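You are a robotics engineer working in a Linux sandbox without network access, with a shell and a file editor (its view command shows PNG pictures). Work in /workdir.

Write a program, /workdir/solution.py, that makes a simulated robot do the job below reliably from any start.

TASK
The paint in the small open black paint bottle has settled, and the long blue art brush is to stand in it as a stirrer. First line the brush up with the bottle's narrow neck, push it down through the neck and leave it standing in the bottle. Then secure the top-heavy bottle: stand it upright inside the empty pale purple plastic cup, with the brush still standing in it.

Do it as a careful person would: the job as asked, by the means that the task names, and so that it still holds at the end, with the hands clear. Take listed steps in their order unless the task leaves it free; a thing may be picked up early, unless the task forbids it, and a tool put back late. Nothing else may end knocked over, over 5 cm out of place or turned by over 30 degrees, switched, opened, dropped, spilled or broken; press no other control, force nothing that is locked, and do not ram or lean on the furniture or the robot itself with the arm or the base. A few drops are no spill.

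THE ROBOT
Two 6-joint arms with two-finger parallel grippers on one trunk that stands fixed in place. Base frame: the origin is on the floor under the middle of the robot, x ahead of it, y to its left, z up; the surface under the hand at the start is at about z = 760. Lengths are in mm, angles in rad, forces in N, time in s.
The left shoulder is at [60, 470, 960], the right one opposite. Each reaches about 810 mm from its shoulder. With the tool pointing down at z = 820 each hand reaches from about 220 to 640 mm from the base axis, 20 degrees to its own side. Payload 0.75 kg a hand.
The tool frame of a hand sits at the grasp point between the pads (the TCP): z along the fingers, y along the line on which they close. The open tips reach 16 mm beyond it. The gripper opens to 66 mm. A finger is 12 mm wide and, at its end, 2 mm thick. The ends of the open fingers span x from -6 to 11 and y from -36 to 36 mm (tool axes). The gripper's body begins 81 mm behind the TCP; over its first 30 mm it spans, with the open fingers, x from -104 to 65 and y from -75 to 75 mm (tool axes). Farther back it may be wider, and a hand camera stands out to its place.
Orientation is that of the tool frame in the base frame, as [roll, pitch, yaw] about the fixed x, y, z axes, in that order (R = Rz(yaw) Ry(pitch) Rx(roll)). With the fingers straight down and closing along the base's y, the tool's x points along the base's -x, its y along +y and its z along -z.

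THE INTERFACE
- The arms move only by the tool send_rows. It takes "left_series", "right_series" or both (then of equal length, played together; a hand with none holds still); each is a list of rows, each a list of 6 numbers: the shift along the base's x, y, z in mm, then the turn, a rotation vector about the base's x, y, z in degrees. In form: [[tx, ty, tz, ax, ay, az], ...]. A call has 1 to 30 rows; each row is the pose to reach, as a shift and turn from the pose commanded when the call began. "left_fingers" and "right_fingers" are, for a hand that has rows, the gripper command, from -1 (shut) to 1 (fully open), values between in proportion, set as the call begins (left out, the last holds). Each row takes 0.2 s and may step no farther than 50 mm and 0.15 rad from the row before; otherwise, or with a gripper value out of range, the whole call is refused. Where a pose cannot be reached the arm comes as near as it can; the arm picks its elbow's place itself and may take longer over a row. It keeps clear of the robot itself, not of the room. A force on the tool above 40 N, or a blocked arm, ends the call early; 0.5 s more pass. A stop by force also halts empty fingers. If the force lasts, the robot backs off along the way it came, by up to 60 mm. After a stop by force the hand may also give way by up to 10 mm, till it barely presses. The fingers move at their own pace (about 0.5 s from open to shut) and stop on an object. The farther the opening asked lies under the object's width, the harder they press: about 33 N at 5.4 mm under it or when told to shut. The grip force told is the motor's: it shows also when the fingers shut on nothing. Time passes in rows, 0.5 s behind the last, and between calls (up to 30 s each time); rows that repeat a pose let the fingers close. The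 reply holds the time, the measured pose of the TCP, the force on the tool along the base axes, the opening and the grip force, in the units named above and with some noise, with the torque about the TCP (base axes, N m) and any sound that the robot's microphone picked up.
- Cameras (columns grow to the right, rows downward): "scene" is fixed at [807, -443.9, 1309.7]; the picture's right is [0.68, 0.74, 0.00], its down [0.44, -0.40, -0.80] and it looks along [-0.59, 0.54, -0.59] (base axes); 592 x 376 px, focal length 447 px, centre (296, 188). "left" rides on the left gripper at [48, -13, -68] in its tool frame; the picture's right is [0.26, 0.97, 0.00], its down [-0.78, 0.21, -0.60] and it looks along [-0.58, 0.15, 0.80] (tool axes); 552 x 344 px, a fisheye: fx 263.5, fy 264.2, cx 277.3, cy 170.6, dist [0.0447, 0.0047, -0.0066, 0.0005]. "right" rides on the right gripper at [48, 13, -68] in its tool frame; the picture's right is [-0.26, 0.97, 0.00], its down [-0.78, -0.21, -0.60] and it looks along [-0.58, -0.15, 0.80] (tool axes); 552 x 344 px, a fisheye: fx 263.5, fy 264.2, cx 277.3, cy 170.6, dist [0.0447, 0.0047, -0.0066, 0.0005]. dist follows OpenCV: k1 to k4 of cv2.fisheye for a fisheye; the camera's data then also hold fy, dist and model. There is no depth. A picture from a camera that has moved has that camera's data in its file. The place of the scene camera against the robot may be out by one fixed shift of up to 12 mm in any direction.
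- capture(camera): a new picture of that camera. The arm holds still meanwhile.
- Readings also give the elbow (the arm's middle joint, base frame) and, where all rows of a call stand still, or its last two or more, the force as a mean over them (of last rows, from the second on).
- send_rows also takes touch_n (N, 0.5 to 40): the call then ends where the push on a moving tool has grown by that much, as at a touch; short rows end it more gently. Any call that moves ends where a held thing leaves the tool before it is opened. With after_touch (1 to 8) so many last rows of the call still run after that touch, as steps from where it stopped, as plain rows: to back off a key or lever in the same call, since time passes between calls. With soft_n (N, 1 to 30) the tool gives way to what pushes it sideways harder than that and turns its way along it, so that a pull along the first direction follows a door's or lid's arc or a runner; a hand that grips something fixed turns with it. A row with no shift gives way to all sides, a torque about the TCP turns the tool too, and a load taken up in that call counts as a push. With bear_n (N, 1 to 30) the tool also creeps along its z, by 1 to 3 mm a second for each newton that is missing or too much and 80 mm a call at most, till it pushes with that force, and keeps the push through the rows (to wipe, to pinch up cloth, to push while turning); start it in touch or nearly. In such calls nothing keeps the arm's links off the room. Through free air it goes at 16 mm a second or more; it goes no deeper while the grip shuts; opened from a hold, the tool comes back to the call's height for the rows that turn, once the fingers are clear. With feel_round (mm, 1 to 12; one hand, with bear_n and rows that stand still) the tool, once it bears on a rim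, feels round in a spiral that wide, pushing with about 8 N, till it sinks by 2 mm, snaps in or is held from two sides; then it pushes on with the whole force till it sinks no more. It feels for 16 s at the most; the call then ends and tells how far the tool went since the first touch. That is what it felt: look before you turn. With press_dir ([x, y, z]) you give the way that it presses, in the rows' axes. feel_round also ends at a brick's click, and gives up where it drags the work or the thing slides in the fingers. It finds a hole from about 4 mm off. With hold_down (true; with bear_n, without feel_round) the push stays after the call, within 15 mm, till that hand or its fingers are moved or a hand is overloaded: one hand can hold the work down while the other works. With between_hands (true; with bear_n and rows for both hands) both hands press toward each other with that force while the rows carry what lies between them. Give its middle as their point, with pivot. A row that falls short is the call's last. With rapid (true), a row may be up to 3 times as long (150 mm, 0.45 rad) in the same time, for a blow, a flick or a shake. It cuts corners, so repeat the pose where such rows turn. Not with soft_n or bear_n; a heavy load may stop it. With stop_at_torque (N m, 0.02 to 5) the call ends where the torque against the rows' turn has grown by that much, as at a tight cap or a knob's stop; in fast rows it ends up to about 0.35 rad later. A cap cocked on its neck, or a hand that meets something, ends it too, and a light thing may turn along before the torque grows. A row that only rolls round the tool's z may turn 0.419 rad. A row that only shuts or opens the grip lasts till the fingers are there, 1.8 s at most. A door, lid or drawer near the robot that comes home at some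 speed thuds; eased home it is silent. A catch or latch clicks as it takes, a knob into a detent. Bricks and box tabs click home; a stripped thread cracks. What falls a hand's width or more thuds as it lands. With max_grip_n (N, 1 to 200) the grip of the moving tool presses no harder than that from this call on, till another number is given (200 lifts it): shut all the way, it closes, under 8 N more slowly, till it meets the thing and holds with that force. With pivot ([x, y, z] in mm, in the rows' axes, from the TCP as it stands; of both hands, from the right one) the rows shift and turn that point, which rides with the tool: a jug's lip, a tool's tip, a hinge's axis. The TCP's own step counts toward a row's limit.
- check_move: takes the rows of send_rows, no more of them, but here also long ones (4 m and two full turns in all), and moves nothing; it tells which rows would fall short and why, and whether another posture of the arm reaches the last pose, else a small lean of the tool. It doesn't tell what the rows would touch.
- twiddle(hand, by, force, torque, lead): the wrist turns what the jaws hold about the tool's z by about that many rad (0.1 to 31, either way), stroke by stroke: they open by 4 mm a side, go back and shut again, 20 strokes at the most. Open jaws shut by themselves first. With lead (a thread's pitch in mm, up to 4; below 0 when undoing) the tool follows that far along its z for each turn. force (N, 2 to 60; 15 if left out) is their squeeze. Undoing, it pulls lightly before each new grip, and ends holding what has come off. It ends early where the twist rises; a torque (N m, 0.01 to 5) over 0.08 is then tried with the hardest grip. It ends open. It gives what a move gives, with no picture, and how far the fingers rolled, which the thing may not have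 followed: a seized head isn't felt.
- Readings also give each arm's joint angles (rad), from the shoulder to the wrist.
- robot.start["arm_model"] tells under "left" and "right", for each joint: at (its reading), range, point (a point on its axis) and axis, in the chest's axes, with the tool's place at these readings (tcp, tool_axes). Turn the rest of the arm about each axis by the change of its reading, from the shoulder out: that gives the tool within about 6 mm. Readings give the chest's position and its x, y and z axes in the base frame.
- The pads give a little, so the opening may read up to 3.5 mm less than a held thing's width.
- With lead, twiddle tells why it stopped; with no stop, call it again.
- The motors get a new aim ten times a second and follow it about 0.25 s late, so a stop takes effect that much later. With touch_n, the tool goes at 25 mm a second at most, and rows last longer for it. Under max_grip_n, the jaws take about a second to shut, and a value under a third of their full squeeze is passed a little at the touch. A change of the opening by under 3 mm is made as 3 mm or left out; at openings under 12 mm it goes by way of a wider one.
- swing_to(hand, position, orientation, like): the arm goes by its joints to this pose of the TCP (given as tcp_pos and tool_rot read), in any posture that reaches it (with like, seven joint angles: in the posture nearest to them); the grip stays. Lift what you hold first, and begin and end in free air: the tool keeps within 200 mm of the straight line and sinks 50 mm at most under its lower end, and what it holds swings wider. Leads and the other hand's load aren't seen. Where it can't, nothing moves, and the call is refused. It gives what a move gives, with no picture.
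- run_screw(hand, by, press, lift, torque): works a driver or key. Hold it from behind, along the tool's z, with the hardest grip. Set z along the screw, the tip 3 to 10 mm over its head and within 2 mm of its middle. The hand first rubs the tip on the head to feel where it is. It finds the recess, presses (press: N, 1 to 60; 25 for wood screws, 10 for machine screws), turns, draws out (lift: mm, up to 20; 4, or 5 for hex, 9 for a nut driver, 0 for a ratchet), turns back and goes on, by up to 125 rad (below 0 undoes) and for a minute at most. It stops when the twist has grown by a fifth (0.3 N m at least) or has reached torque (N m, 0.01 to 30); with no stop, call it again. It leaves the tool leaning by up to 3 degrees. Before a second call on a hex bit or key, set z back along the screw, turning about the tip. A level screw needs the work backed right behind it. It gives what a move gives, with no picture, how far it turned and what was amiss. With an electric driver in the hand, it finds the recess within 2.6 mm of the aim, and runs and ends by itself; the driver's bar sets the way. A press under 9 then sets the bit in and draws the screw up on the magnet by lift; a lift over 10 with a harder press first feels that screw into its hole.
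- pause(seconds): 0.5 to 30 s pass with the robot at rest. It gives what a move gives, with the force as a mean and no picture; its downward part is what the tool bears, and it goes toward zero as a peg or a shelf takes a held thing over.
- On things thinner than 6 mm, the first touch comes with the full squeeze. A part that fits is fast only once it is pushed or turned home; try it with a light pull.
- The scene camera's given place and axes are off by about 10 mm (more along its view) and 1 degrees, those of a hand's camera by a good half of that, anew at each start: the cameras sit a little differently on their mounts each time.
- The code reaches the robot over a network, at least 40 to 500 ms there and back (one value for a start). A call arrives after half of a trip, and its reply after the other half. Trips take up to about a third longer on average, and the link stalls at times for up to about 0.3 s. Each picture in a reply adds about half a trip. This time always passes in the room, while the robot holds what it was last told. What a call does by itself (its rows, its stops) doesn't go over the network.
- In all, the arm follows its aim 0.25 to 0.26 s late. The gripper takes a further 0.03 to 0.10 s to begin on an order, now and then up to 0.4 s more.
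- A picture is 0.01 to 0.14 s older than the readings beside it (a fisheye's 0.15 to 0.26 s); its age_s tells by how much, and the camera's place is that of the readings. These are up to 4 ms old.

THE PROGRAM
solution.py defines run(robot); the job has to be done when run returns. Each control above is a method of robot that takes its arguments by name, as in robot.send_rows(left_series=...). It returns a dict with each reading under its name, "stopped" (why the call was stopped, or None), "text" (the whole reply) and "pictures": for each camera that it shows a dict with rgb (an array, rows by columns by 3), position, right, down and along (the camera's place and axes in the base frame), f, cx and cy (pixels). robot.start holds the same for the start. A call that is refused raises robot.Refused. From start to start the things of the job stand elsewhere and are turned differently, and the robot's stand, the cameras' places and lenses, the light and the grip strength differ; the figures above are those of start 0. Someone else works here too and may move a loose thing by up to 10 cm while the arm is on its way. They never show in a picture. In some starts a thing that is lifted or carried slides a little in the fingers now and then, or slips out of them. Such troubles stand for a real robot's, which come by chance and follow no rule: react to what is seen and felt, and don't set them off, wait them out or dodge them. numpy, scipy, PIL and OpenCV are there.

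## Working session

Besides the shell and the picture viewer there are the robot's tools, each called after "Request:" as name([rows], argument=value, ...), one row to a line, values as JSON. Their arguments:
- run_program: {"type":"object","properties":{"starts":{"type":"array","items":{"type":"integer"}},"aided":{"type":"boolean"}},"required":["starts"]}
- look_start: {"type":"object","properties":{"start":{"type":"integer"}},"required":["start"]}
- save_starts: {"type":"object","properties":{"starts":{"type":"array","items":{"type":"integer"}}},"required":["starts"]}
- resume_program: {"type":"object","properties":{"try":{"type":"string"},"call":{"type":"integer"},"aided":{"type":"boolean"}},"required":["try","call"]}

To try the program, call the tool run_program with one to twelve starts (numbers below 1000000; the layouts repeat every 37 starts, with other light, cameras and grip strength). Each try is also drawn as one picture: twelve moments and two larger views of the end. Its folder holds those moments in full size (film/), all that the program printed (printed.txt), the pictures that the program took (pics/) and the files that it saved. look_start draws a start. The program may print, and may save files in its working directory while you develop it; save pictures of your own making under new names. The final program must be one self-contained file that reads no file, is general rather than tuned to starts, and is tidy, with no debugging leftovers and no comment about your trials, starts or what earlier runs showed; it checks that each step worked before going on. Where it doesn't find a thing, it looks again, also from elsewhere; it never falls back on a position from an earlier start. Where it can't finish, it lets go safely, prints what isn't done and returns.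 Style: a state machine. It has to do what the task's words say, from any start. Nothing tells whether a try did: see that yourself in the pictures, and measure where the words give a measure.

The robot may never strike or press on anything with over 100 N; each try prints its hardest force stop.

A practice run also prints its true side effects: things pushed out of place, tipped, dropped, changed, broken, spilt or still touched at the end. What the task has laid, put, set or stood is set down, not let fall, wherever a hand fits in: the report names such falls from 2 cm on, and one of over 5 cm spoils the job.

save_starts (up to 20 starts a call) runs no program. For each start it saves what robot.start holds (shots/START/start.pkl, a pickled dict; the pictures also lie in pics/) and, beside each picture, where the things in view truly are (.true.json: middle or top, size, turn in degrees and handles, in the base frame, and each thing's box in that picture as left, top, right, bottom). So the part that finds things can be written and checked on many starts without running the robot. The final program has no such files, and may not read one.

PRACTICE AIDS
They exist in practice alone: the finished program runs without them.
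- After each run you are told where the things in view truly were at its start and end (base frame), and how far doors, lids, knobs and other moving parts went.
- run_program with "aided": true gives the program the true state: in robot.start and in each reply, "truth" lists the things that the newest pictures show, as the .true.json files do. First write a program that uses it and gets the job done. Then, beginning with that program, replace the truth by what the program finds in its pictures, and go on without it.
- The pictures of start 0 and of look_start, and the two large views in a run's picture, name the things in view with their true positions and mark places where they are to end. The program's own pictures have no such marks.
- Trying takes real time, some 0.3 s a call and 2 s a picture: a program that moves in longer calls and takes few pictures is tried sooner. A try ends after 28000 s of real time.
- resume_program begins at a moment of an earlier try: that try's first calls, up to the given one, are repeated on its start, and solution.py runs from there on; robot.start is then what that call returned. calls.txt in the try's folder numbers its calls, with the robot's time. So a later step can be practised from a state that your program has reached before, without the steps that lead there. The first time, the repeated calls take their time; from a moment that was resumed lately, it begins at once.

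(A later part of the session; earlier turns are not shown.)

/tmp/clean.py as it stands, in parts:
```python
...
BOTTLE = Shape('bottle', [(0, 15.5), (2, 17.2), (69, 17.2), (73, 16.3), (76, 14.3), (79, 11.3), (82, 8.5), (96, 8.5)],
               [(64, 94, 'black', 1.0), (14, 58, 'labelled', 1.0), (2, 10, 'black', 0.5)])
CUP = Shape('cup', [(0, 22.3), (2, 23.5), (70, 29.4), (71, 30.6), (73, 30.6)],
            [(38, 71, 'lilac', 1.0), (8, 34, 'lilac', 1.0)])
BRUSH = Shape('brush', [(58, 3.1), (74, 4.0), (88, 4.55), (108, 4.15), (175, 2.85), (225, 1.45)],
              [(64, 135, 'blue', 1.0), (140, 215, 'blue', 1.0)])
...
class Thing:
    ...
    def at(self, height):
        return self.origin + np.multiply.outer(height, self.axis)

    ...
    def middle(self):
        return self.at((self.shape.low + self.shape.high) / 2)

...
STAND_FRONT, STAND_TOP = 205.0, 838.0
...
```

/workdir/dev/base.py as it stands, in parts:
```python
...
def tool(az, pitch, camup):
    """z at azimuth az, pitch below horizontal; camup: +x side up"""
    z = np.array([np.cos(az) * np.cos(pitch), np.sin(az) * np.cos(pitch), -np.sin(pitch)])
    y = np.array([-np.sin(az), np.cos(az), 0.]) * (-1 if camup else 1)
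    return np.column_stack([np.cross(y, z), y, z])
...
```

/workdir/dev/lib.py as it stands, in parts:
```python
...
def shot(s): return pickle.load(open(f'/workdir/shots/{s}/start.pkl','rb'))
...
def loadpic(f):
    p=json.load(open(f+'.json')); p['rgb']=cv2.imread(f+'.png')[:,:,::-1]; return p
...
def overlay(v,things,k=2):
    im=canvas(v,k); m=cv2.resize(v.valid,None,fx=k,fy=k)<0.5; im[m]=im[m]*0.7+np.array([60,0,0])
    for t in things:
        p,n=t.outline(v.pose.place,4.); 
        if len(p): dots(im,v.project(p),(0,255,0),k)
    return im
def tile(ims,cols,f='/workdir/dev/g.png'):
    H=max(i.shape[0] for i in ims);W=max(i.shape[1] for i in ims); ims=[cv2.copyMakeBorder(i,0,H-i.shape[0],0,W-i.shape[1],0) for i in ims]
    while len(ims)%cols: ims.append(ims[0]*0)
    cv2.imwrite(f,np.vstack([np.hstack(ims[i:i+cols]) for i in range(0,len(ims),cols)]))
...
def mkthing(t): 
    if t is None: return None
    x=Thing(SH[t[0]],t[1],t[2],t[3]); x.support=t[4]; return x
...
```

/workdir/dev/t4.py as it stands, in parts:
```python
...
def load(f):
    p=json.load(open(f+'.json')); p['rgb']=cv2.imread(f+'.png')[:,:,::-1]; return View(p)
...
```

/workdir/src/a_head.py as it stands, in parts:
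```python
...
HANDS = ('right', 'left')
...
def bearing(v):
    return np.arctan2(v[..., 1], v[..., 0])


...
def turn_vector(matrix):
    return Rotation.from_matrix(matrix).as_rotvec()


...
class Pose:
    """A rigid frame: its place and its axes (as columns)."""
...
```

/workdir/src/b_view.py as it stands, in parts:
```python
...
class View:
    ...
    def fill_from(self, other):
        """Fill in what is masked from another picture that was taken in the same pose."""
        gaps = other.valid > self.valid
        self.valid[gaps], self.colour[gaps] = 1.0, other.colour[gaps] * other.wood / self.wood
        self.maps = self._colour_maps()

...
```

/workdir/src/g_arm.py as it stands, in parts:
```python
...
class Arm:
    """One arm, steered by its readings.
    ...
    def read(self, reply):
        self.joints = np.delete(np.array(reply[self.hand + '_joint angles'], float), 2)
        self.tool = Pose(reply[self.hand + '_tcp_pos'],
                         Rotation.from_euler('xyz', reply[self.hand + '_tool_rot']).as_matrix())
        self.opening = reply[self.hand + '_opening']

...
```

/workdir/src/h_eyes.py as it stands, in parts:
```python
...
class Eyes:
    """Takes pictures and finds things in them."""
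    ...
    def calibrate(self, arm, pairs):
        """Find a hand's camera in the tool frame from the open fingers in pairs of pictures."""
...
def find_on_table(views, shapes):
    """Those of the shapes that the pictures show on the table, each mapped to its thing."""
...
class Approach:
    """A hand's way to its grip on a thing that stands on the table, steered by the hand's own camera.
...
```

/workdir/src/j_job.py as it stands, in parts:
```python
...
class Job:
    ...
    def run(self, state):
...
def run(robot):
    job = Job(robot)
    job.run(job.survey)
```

```bash
cd /workdir && ls runs/038_start1018/pics/*.png | xargs -n1 basename | sed 's/.png//; s/_right/r/; s/_left/l/; s/_scene/s/' | tr '\n' ' '; head -12 runs/038_start1018/calls.txt
```

```text
000l 000r 000s 007r 010r 015r 017r 025l 027l 032l 035l 038s 043r 047r 051r 074r 076r 081r 084r 088r 091r 098l 101l 105l 108l 112l 115l 118s 124l 128l 133l 162r 166r 186r 189r 193r 195r 200r 202r 206r 208r 212s 221r 225r 233r 235r 239r 241r 246r 248r 252r 254r 258s 272r 277r 288r 290r 294r 296r 301r 303r 307r 309r 312s 342r 344r 348r 350r 354r 356r 361r 363r 369l 371l 375l 377l 382l 384l 388l 390l 393s 398l 407r 410r 414r 416r 420r 422r 426r 428r 435l 437l 441l 443l 447l 449l 454l 456l 459s 464l 467l 479r 481r 485r 487r 491r 493r 498r 500r 506l 508l 512l 514l 518l 520l 525l 527l 530s 535l 538l 541l 569r 571r 575r 577r 582r 584r 588r 590r 596l 598l 602l 604l 608l 611l 615l 617l 620s 624l 627l 630l 655r 661r 666r 670r 691r 693r 697r 699r 703r 705r 709r 711r 714s 723r 726r 729r 732r 740r 744r 760r 764r 771l 774l 778l 782l 799r 803r 806r 810r 830r 834r 1 1.7 s swing_to
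2 3.1 s send_rows
3 4.5 s swing_to
4 5.9 s send_rows
5 8.4 s send_rows
6 8.9 s capture
7 11.3 s send_rows
8 11.8 s capture
9 14.0 s swing_to
10 15.4 s send_rows
11 17.4 s send_rows
12 17.9 s capture
```

```bash
cd /workdir/runs/038_start1018/pics && python - <<'E'
import cv2,numpy as np
n=['133_left','162_right','166_right','221_right','225_right','272_right']
im=[cv2.imread(x+'.png') for x in n]
for i,x in zip(im,n): cv2.putText(i,x,(5,20),0,.6,(0,255,0),2)
cv2.imwrite('/workdir/dev/g.png',np.vstack([np.hstack(im[k:k+2]) for k in (0,2,4)]))
E
```

```text
(no output)
```

View /workdir/dev/g.png

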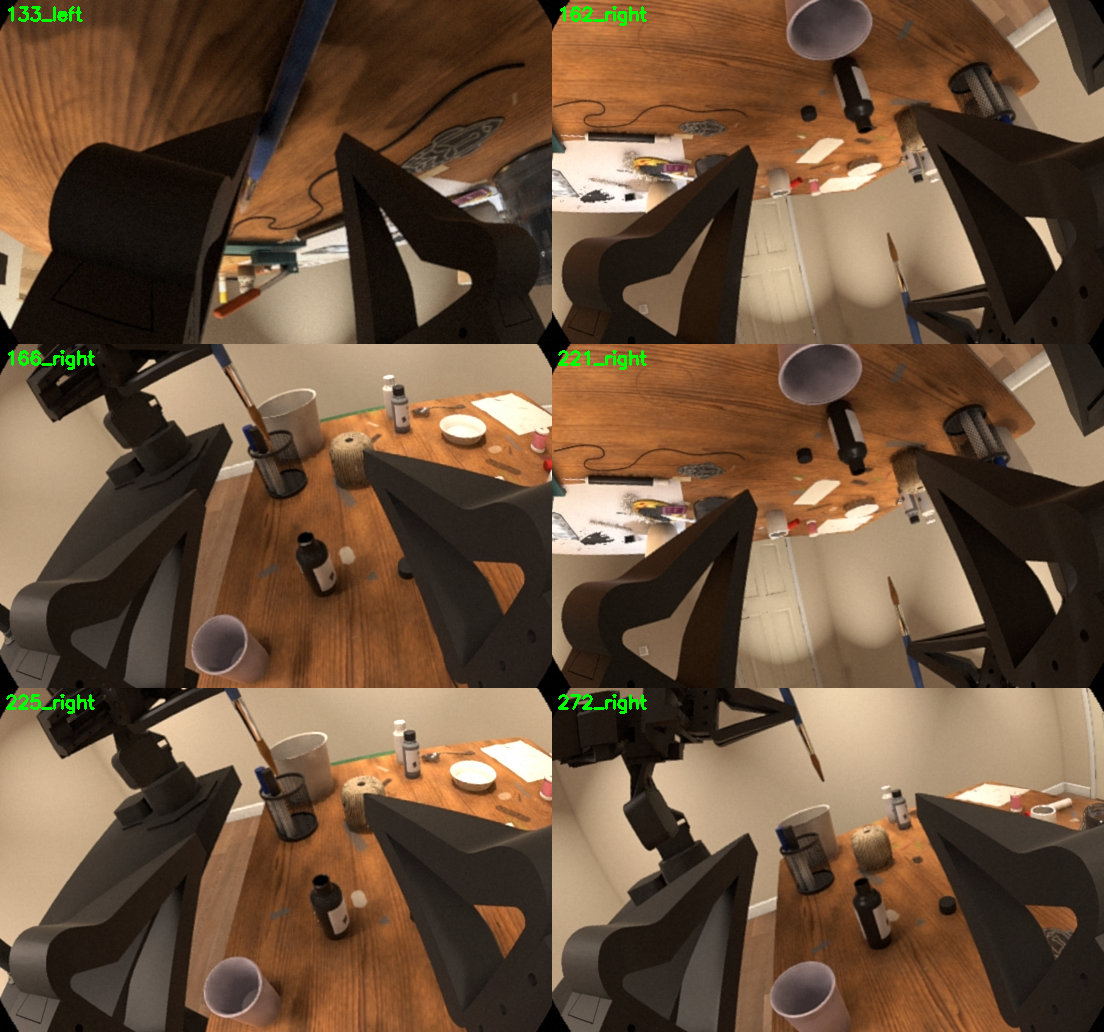

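```bash
cd /workdir/runs/038_start1018/pics && cat > /workdir/dev/sheet.py <<'E'
import cv2,numpy as np,sys,glob
im=[]
for x in sys.argv[2:]:
    i=cv2.resize(cv2.imread(glob.glob(f'/workdir/runs/{sys.argv[1]}/pics/{int(x):03d}_*.png')[0]),(552,344)); i=(255*(i/255.)**.75).astype(np.uint8); cv2.putText(i,x,(5,20),0,.6,(0,255,0),2); im.append(i)
while len(im)%2: im.append(im[0]*0)
cv2.imwrite('/workdir/dev/g.png',np.vstack([np.hstack(im[k:k+2]) for k in range(0,len(im),2)]))
E
python /workdir/dev/sheet.py 038_start1018 38 118 124 128
```

```text
(no output)
```

View /workdir/dev/g.png

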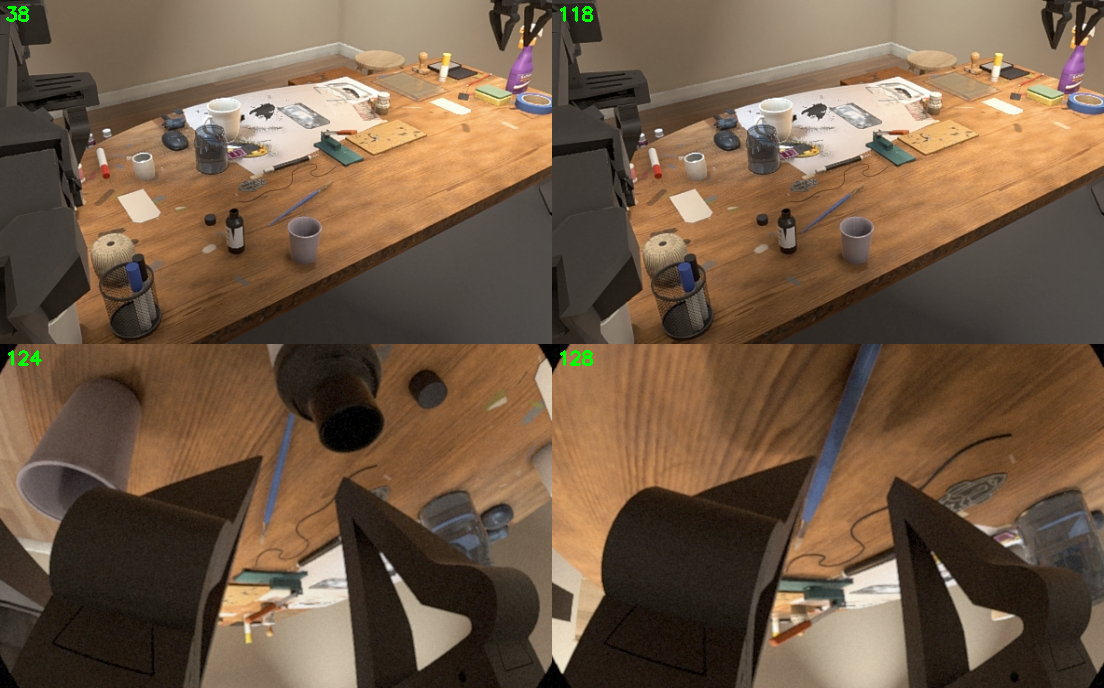

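```bash
cd /workdir && ./mk d
```

```text
1979 solution.py
```

Request:
run_program(starts=[1018,1011], aided=true)

```text
start 1018: the program ran to its end; ended at 301 s after 181 calls; force stops 0; side effects: none; picture: runs/039_start1018/film.png
truly, at the start (base frame, mm): art brush middle [470.0, -62.0, 765.0], turned -76.0 degrees; paint black top [416.0, 136.0, 764.0], turned 148.0 degrees; black paint bottle middle [416.0, 136.0, 808.0], turned 148.0 degrees; lilac cup top [328.0, 38.0, 764.0], turned 34.0 degrees; marker pen cap middle [342.0, 338.0, 877.0], turned 90.0 degrees; marker pen cap middle [327.0, 352.0, 877.0], turned 90.0 degrees; marker pen middle [342.0, 338.0, 827.0], turned 90.0 degrees; marker pen middle [327.0, 352.0, 827.0], turned 90.0 degrees; pen pot middle [350.0, 360.0, 809.0], turned 90.0 degrees; ball of twine middle [480.0, 350.0, 795.0], turned 90.0 degrees; slop tub middle [370.0, 500.0, 817.0], turned 90.0 degrees; lid middle [600.0, 470.0, 852.0], turned 90.0 degrees; plastic cup middle [328.0, 38.0, 797.0], turned 34.0 degrees; grey paint bottle middle [600.0, 470.0, 808.0], turned 90.0 degrees; lid middle [520.0, 140.0, 768.0], turned 90.0 degrees; white paint bottle middle [600.0, 540.0, 808.0], turned 90.0 degrees
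truly, at the end (base frame, mm): art brush middle [329.0, 34.0, 880.0], turned 83.0 degrees; paint black top [330.0, 37.0, 768.0], turned 144.0 degrees; black paint bottle middle [330.0, 37.0, 812.0], turned 144.0 degrees; lilac cup top [328.0, 38.0, 764.0], turned 34.0 degrees; marker pen cap middle [327.0, 352.0, 877.0], turned 90.0 degrees; marker pen cap middle [342.0, 338.0, 877.0], turned 90.0 degrees; marker pen middle [327.0, 352.0, 827.0], turned 90.0 degrees; marker pen middle [342.0, 338.0, 827.0], turned 90.0 degrees; slop tub middle [370.0, 500.0, 817.0], turned 90.0 degrees; pen pot middle [350.0, 360.0, 809.0], turned 90.0 degrees; ball of twine middle [480.0, 350.0, 795.0], turned 90.0 degrees; punch lever middle [593.0, -270.0, 826.0], turned to -0.0 degrees (shut 0.0, open 24.0)
truly, parts that move: punch lever turns from 0 (shut) to 24 (open) degrees: -0 at the start, -0 to -0 on the way, -0 at the end
The brush stands in the bottle, and the bottle stands in the cup.

start 1011: the program ran to its end; ended at 248 s after 174 calls; force stops 0; side effects: none; picture: runs/039_start1011/film.png
truly, at the start (base frame, mm): art brush middle [391.0, -38.0, 765.0], turned -86.0 degrees; paint black top [442.0, 89.0, 764.0], turned 17.0 degrees; black paint bottle middle [442.0, 89.0, 808.0], turned 17.0 degrees; lilac cup top [325.0, 24.0, 764.0], turned 163.0 degrees; plastic cup middle [325.0, 24.0, 797.0], turned 163.0 degrees; punch lever middle [593.0, -170.0, 826.0], turned to -0.0 degrees (shut 0.0, open 24.0); black lacing cord middle [560.0, -5.0, 761.0]; marker pen cap middle [342.0, 438.0, 877.0], turned 90.0 degrees; marker pen cap middle [327.0, 452.0, 877.0], turned 90.0 degrees; lever punch middle [602.0, -170.0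, 782.0], turned 90.0 degrees; lid middle [520.0, 240.0, 768.0], turned 90.0 degrees; awl middle [618.0, -42.0, 767.0], turned -93.0 degrees; marker pen middle [342.0, 438.0, 827.0], turned 90.0 degrees; marker pen middle [327.0, 452.0, 827.0], turned 90.0 degrees; pen pot middle [350.0, 460.0, 809.0], turned 90.0 degrees; mask cut-out middle [595.0, 95.0, 761.0], turned -180.0 degrees
truly, at the end (base frame, mm): art brush middle [325.0, 26.0, 881.0], turned -68.0 degrees; paint black top [325.0, 24.0, 768.0], turned -22.0 degrees; black paint bottle middle [325.0, 24.0, 812.0], turned -22.0 degrees; lilac cup top [325.0, 24.0, 764.0], turned 163.0 degrees; marker pen cap middle [327.0, 452.0, 877.0], turned 90.0 degrees; marker pen cap middle [342.0, 438.0, 877.0], turned 90.0 degrees; marker pen middle [327.0, 452.0, 827.0], turned 90.0 degrees; marker pen middle [342.0, 438.0, 827.0], turned 90.0 degrees; pen pot middle [350.0, 460.0, 809.0], turned 90.0 degrees; slop tub middle [370.0, 600.0, 817.0], turned 90.0 degrees; ball of twine middle [480.0, 450.0, 795.0], turned 90.0 degrees; lid middle [600.0, 570.0, 852.0], turned 90.0 degrees
truly, parts that move: punch lever turns from 0 (shut) to 24 (open) degrees: -0 at the start, -0 to -0 on the way, -0 at the end
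The brush stands in the bottle, and the bottle stands in the cup.
```

Request:
save_starts(starts=[1018,1011])

```text
shots/1018: start.pkl, pics/000_scene.true.json, pics/000_right.true.json, pics/000_left.true.json
shots/1011: start.pkl, pics/000_scene.true.json, pics/000_right.true.json, pics/000_left.true.json
```

```bash
cd /workdir && cat dev/lib.py | head -40; cat runs/038_start1018/pics/124_left.json
```

```text
import glob,pickle,json,sys,time
for f in sorted(glob.glob('/workdir/src/*.py')): exec(compile(open(f).read(),f,'exec'))
np.set_printoptions(linewidth=200,suppress=True,precision=2)
def shot(s): return pickle.load(open(f'/workdir/shots/{s}/start.pkl','rb'))
def truth(s):
    T={}
    for c in ['scene','left','right']:
        for t in json.load(open(f'/workdir/shots/{s}/pics/000_{c}.true.json'))['things']: T.setdefault(t['name'],t)
    return T
def loadpic(f):
    p=json.load(open(f+'.json')); p['rgb']=cv2.imread(f+'.png')[:,:,::-1]; return p
def rpose(r,h): return Pose(r[h+'_tcp_pos'],Rotation.from_euler('xyz',r[h+'_tool_rot']).as_matrix())
def canvas(v,k=2): return cv2.resize((255*np.clip(v.colour[:,:,::-1]/255.,0,1)**0.7).astype(np.uint8),None,fx=k,fy=k,interpolation=cv2.INTER_CUBIC)
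def dots(im,px,col,k=2,r=1):
    for p in px:
        if np.abs(p).max()<5000: cv2.circle(im,(int((p[0]+.5)*k*8-4),int((p[1]+.5)*k*8-4)),r*8,col,-1,cv2.LINE_AA,3)
def handview(pic,tool,opening,mount=None):
    v=View(pic); nominal=tool.inverse()@v.given
    if mount is None: mount,q=fit_mount([(v,opening)],nominal); v.mq=q
    v.mount=mount; v.given=v.pose=tool@mount; v.pivot=tool.place; v.slack=(10.,0.06); v.mask(finger_cover(v,tool,opening)); return v
def overlay(v,things,k=2):
    im=canvas(v,k); m=cv2.resize(v.valid,None,fx=k,fy=k)<0.5; im[m]=im[m]*0.7+np.array([60,0,0])
    for t in things:
        p,n=t.outline(v.pose.place,4.); 
        if len(p): dots(im,v.project(p),(0,255,0),k)
    return im
def tile(ims,cols,f='/workdir/dev/g.png'):
    H=max(i.shape[0] for i in ims);W=max(i.shape[1] for i in ims); ims=[cv2.copyMakeBorder(i,0,H-i.shape[0],0,W-i.shape[1],0) for i in ims]
    while len(ims)%cols: ims.append(ims[0]*0)
    cv2.imwrite(f,np.vstack([np.hstack(ims[i:i+cols]) for i in range(0,len(ims),cols)]))
SH={'bottle':BOTTLE,'cup':CUP,'brush':BRUSH}
def mkthing(t): 
    if t is None: return None
    x=Thing(SH[t[0]],t[1],t[2],t[3]); x.support=t[4]; return x
def mkview(run,i,final=False):
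    n,cam,meta=i['pic']; caps=[int(l.split()[0]) for l in open(run+'/calls.txt') if l.strip().endswith('capture')]; f=[x for x in sorted(glob.glob(f'{run}/pics/*.png'),key=lambda x:int(x.split('/')[-1].split('_')[0])) if '/000_' not in x][caps.index(n)-len(caps)]
    p=dict(meta); p['rgb']=cv2.imread(f)[:,:,::-1]; v=View(p,i['wood']); v.given=Pose(*i['given']); v.pose=Pose(*i['pose']) if final else v.given; v.drift=Pose(*i['drift'])
    if i['tool']:
        v.tool=Pose(*i['tool']); v.pivot=i.get('pivot',v.tool.place); v.slack=i.get('slack',(10.,.06)); v.mask(finger_cover(v,v.tool,i['opening']))
    return v
{"position": [380.6, 167.0, 903.2], "right": [0.8375, 0.5449, 0.0408], "down": [0.2242, -0.4107, 0.8837], "along": [0.4983, -0.731, -0.4662], "f": 263.5, "cx": 277.3, "cy": 170.6, "fy": 264.2, "dist": [0.0447, 0.0047, -0.0066, 0.0005], "model": "fisheye", "age_s": 0.227}
```

```bash
cd /workdir && cat > dev/off.py <<'E'
exec(open('/workdir/dev/lib.py').read())
class Fake:
    def __init__(s,run): s.run=run; s.start=shot(int(run.split('start')[1]))
    def file(s,n): return glob.glob(f'/workdir/runs/{s.run}/pics/{n:03d}_*.png')[0][:-4]
    def capture(s,camera): return {'pictures':{camera:loadpic(s.file(s.n))}}
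class Off:
    def __init__(s,run):
        s.r=Fake(run); s.arms={h:Arm(s.r,h) for h in HANDS}; s.eyes=Eyes(s.r,s.arms)
    def cam(s,n): return s.r.file(n).split('_')[-1]
    def look(s,n,op=66.):
        s.r.n=n; c=s.cam(n)
        if c in s.arms: s.arms[c].opening=op
        return s.eyes.look(c)
    def survey(s,ns,shapes=(CUP,BOTTLE,BRUSH)):
        P={h:[] for h in HANDS}
        for a,b in zip(ns[:-1:2],ns[1::2]): sh=s.look(a,0.); P[s.cam(a)].append((s.look(b),sh))
        vs=[]
        for h in HANDS:
            if P[h] and s.arms[h].blank is None: s.eyes.calibrate(s.arms[h],P[h])
            for w,sh in P[h]: w.fill_from(sh); vs.append(w)
        vs.append(s.look(ns[-1])); f=find_on_table(vs,shapes); s.views=vs
        print('survey',[(k.name,t.middle[:2].round().tolist(),round(float(np.degrees(bearing(t.axis))))) for k,t in f.items()]); return f
    def approach(s,thing,ns,op):
        arm=s.arms[s.cam(ns[0])]; arm.opening=op; A=Approach(s.eyes,arm,thing,lambda f:Pose()); ims=[]; look=s.eyes.look
        def keep(c): s.v=look(c); return s.v
        s.eyes.look=keep
        for n in ns:
            s.r.n=n
            try: A.look(999.)
            except Setback as e: print(n,e); ims.append(overlay(s.v,[A.thing],1)); break
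            t=A.thing; print(n,t.middle,'sup %.2f'%t.support,'err',A.error.place,np.degrees(turn_vector(A.error.axes)),'tcp at height %.0f'%((s.v.tool.place+A.error.place-t.origin)@t.axis)); ims.append(overlay(s.v,[t],1))
        s.eyes.look=look; return ims
E
cat > dev/t42.py <<'E'
exec(open('/workdir/dev/off.py').read())
o=Off('038_start1018'); o.survey([7,10,15,17,25,27,32,35,38])
f=o.survey([74,76,81,84,88,91,98,101,105,108,112,115,118])
ims=o.approach(f[BRUSH],[124,128,133],32.)
tile(ims+[overlay(o.views[-1],list(f.values()),1)],2)
E
python dev/t42.py
```

```text
survey [('cup', [326.0, 42.0], 41), ('bottle', [412.0, 141.0], -133), ('brush', [460.0, -27.0], 105)]
survey [('cup', [327.0, 41.0], 71), ('bottle', [415.0, 140.0], -83), ('brush', [468.0, 17.0], 109)]
124 [491.81  -6.22 764.7 ] sup 0.99 err [-0.66  0.65 19.31] [ 3.41  0.81 -0.23] tcp at height 273
128 [499.57 -28.34 764.7 ] sup 0.51 err [-0.67  0.69 21.88] [ 3.06  0.63 -0.23] tcp at height 191
133 [504.13 -39.31 764.7 ] sup 0.62 err [-0.68  0.71 23.78] [ 3.02  0.61 -0.23] tcp at height 164
```

View /workdir/dev/g.png

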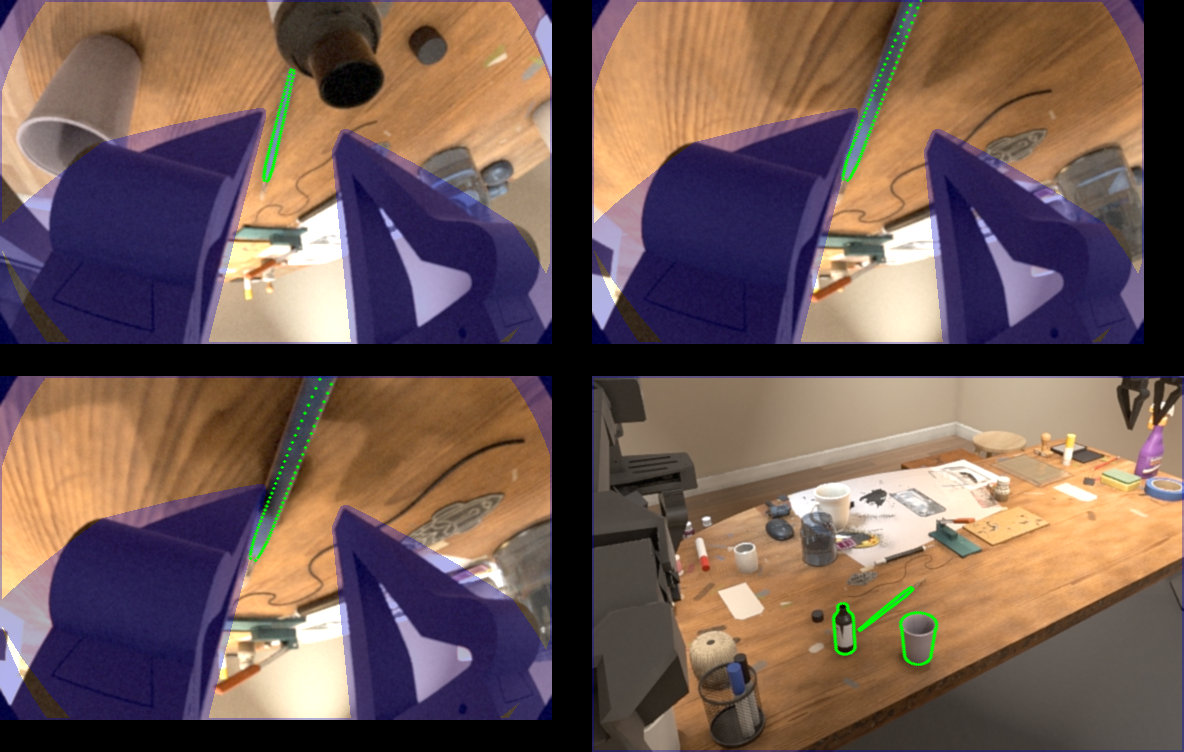

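```bash
cd /workdir && grep -h 'hand err' runs/02[345]_*/debug.txt runs/03[569]_*/debug.txt | python -c "
import sys,re,numpy as np
S={'brush':[],'bottle':[]}
for l in sys.stdin:
    m=re.search(r'\] (\w+) .*sup ([\d.]+)',l); S[m[1]].append(float(m[2]))
for k,v in S.items(): print(k,len(v),np.sort(v)[:22],np.median(v))
"; python dev/sheet.py 038_start1018 655 661 666 670
```

```text
brush 231 [0.6  0.72 0.79 0.8  0.8  0.81 0.81 0.82 0.82 0.82 0.82 0.83 0.84 0.84
 0.84 0.84 0.84 0.84 0.85 0.85 0.86 0.86] 0.98
bottle 242 [0.34 0.43 0.44 0.44 0.46 0.47 0.47 0.49 0.49 0.5  0.5  0.51 0.51 0.51
 0.51 0.52 0.53 0.53 0.53 0.53 0.53 0.53] 0.71
```

View /workdir/dev/g.png

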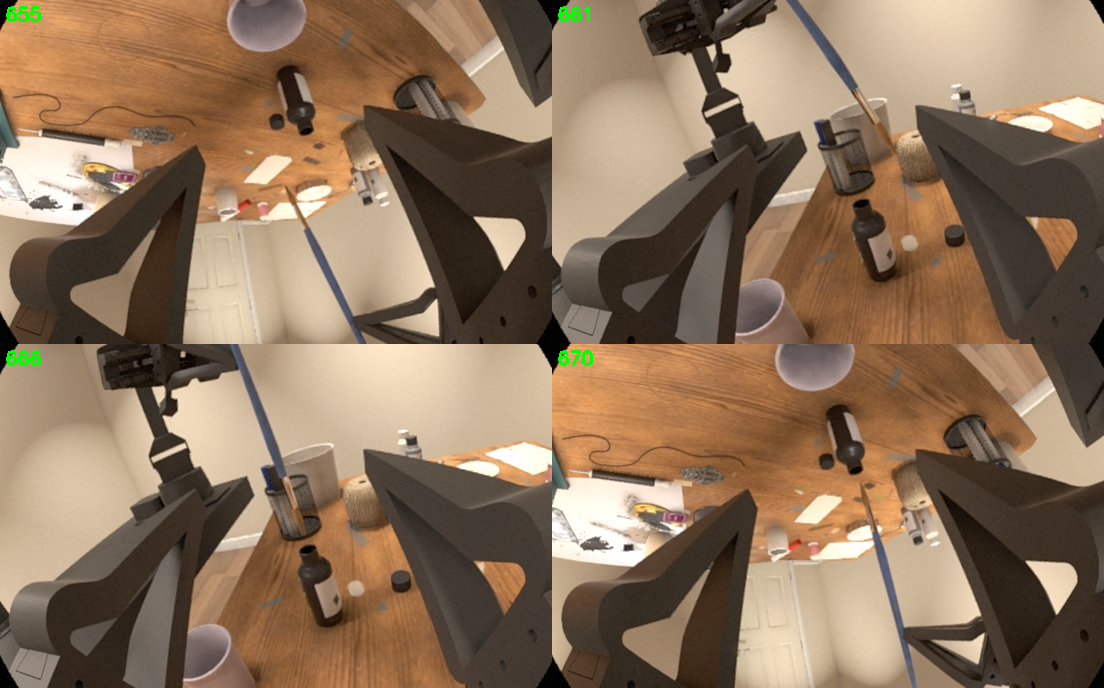

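```bash
cd /workdir && cat > dev/t43.py <<'E'
exec(open('/workdir/dev/lib.py').read())
R=[]
for d in sorted(glob.glob('/workdir/runs/02[345]_*')+glob.glob('/workdir/runs/03[569]_*')):
    for m,r in enumerate(pickle.load(open(d+'/log.pkl','rb'))):
        if not r['other']: continue
        k=[i for i,t in enumerate((r['base'],r['other'])) if t[0]=='bottle']
        if not k: continue
        b=mkthing((r['base'],r['other'])[k[0]]); marks=b.at(np.arange(10.,90,10)); sh=[]
        for v in r['views']:
            eye=v['given'][0]; p=eye+np.linspace(1,4,31)[:,None,None]*(marks-eye)
            sh.append(((p[...,0]<STAND_FRONT)&(p[...,0]>-50)&(np.abs(p[...,2]-STAND_TOP+25)<25)).any(0).mean())
        R.append((max(sh),r['out'][k[0]][4] if r['out'] else 0.,k[0],d[14:],m))
for held in (0,1):
  for lo,hi in ((0,.01),(.01,.4),(.4,.7),(.7,1.01)):
    s=np.array([r[1] for r in R if lo<=r[0]<hi and r[2]==held])
    if len(s): print('held' if held else 'standing',lo,hi,len(s),'median %.2f'%np.median(s),np.sort(s)[:6])
print([r for r in R if r[1]<.45])
E
python dev/t43.py
```

```text
standing 0 0.01 205 median 0.85 [0.   0.4  0.47 0.67 0.69 0.69]
held 0 0.01 48 median 0.71 [0.48 0.53 0.54 0.6  0.6  0.62]
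held 0.01 0.4 21 median 0.70 [0.   0.51 0.59 0.64 0.64 0.65]
held 0.4 0.7 18 median 0.68 [0.   0.   0.5  0.63 0.64 0.64]
held 0.7 1.01 3 median 0.64 [0.59 0.64 0.68]
[(np.float64(0.625), 0.0, 1, '024_start8', 27), (np.float64(0.0), 0.0, 0, '025_start19', 3), (np.float64(0.5), 0.0, 1, '025_start19', 14), (np.float64(0.375), 0.0, 1, '035_start22', 10), (np.float64(0.0), np.float64(0.3950617283950617), 0, '036_start1009', 7)]
```

```bash
cd /workdir && ls && ls bak | tail -20 && diff -r src bak/src_038 && echo same && wc -l src/*.py
```

```text
__pycache__
bak
dev
mk
pics
runs
shots
solution.py
src
start0
solution_023.py
solution_038.py
src_024
src_025
src_034
src_038
same
   87 src/a_head.py
  142 src/b_view.py
  112 src/c_shapes.py
  268 src/c_x_search.py
   67 src/d_fingers.py
  118 src/e_kinematics.py
   68 src/f_room.py
  172 src/g_arm.py
  144 src/h_eyes.py
  255 src/i_plans.py
  443 src/j_job.py
 1876 total
```

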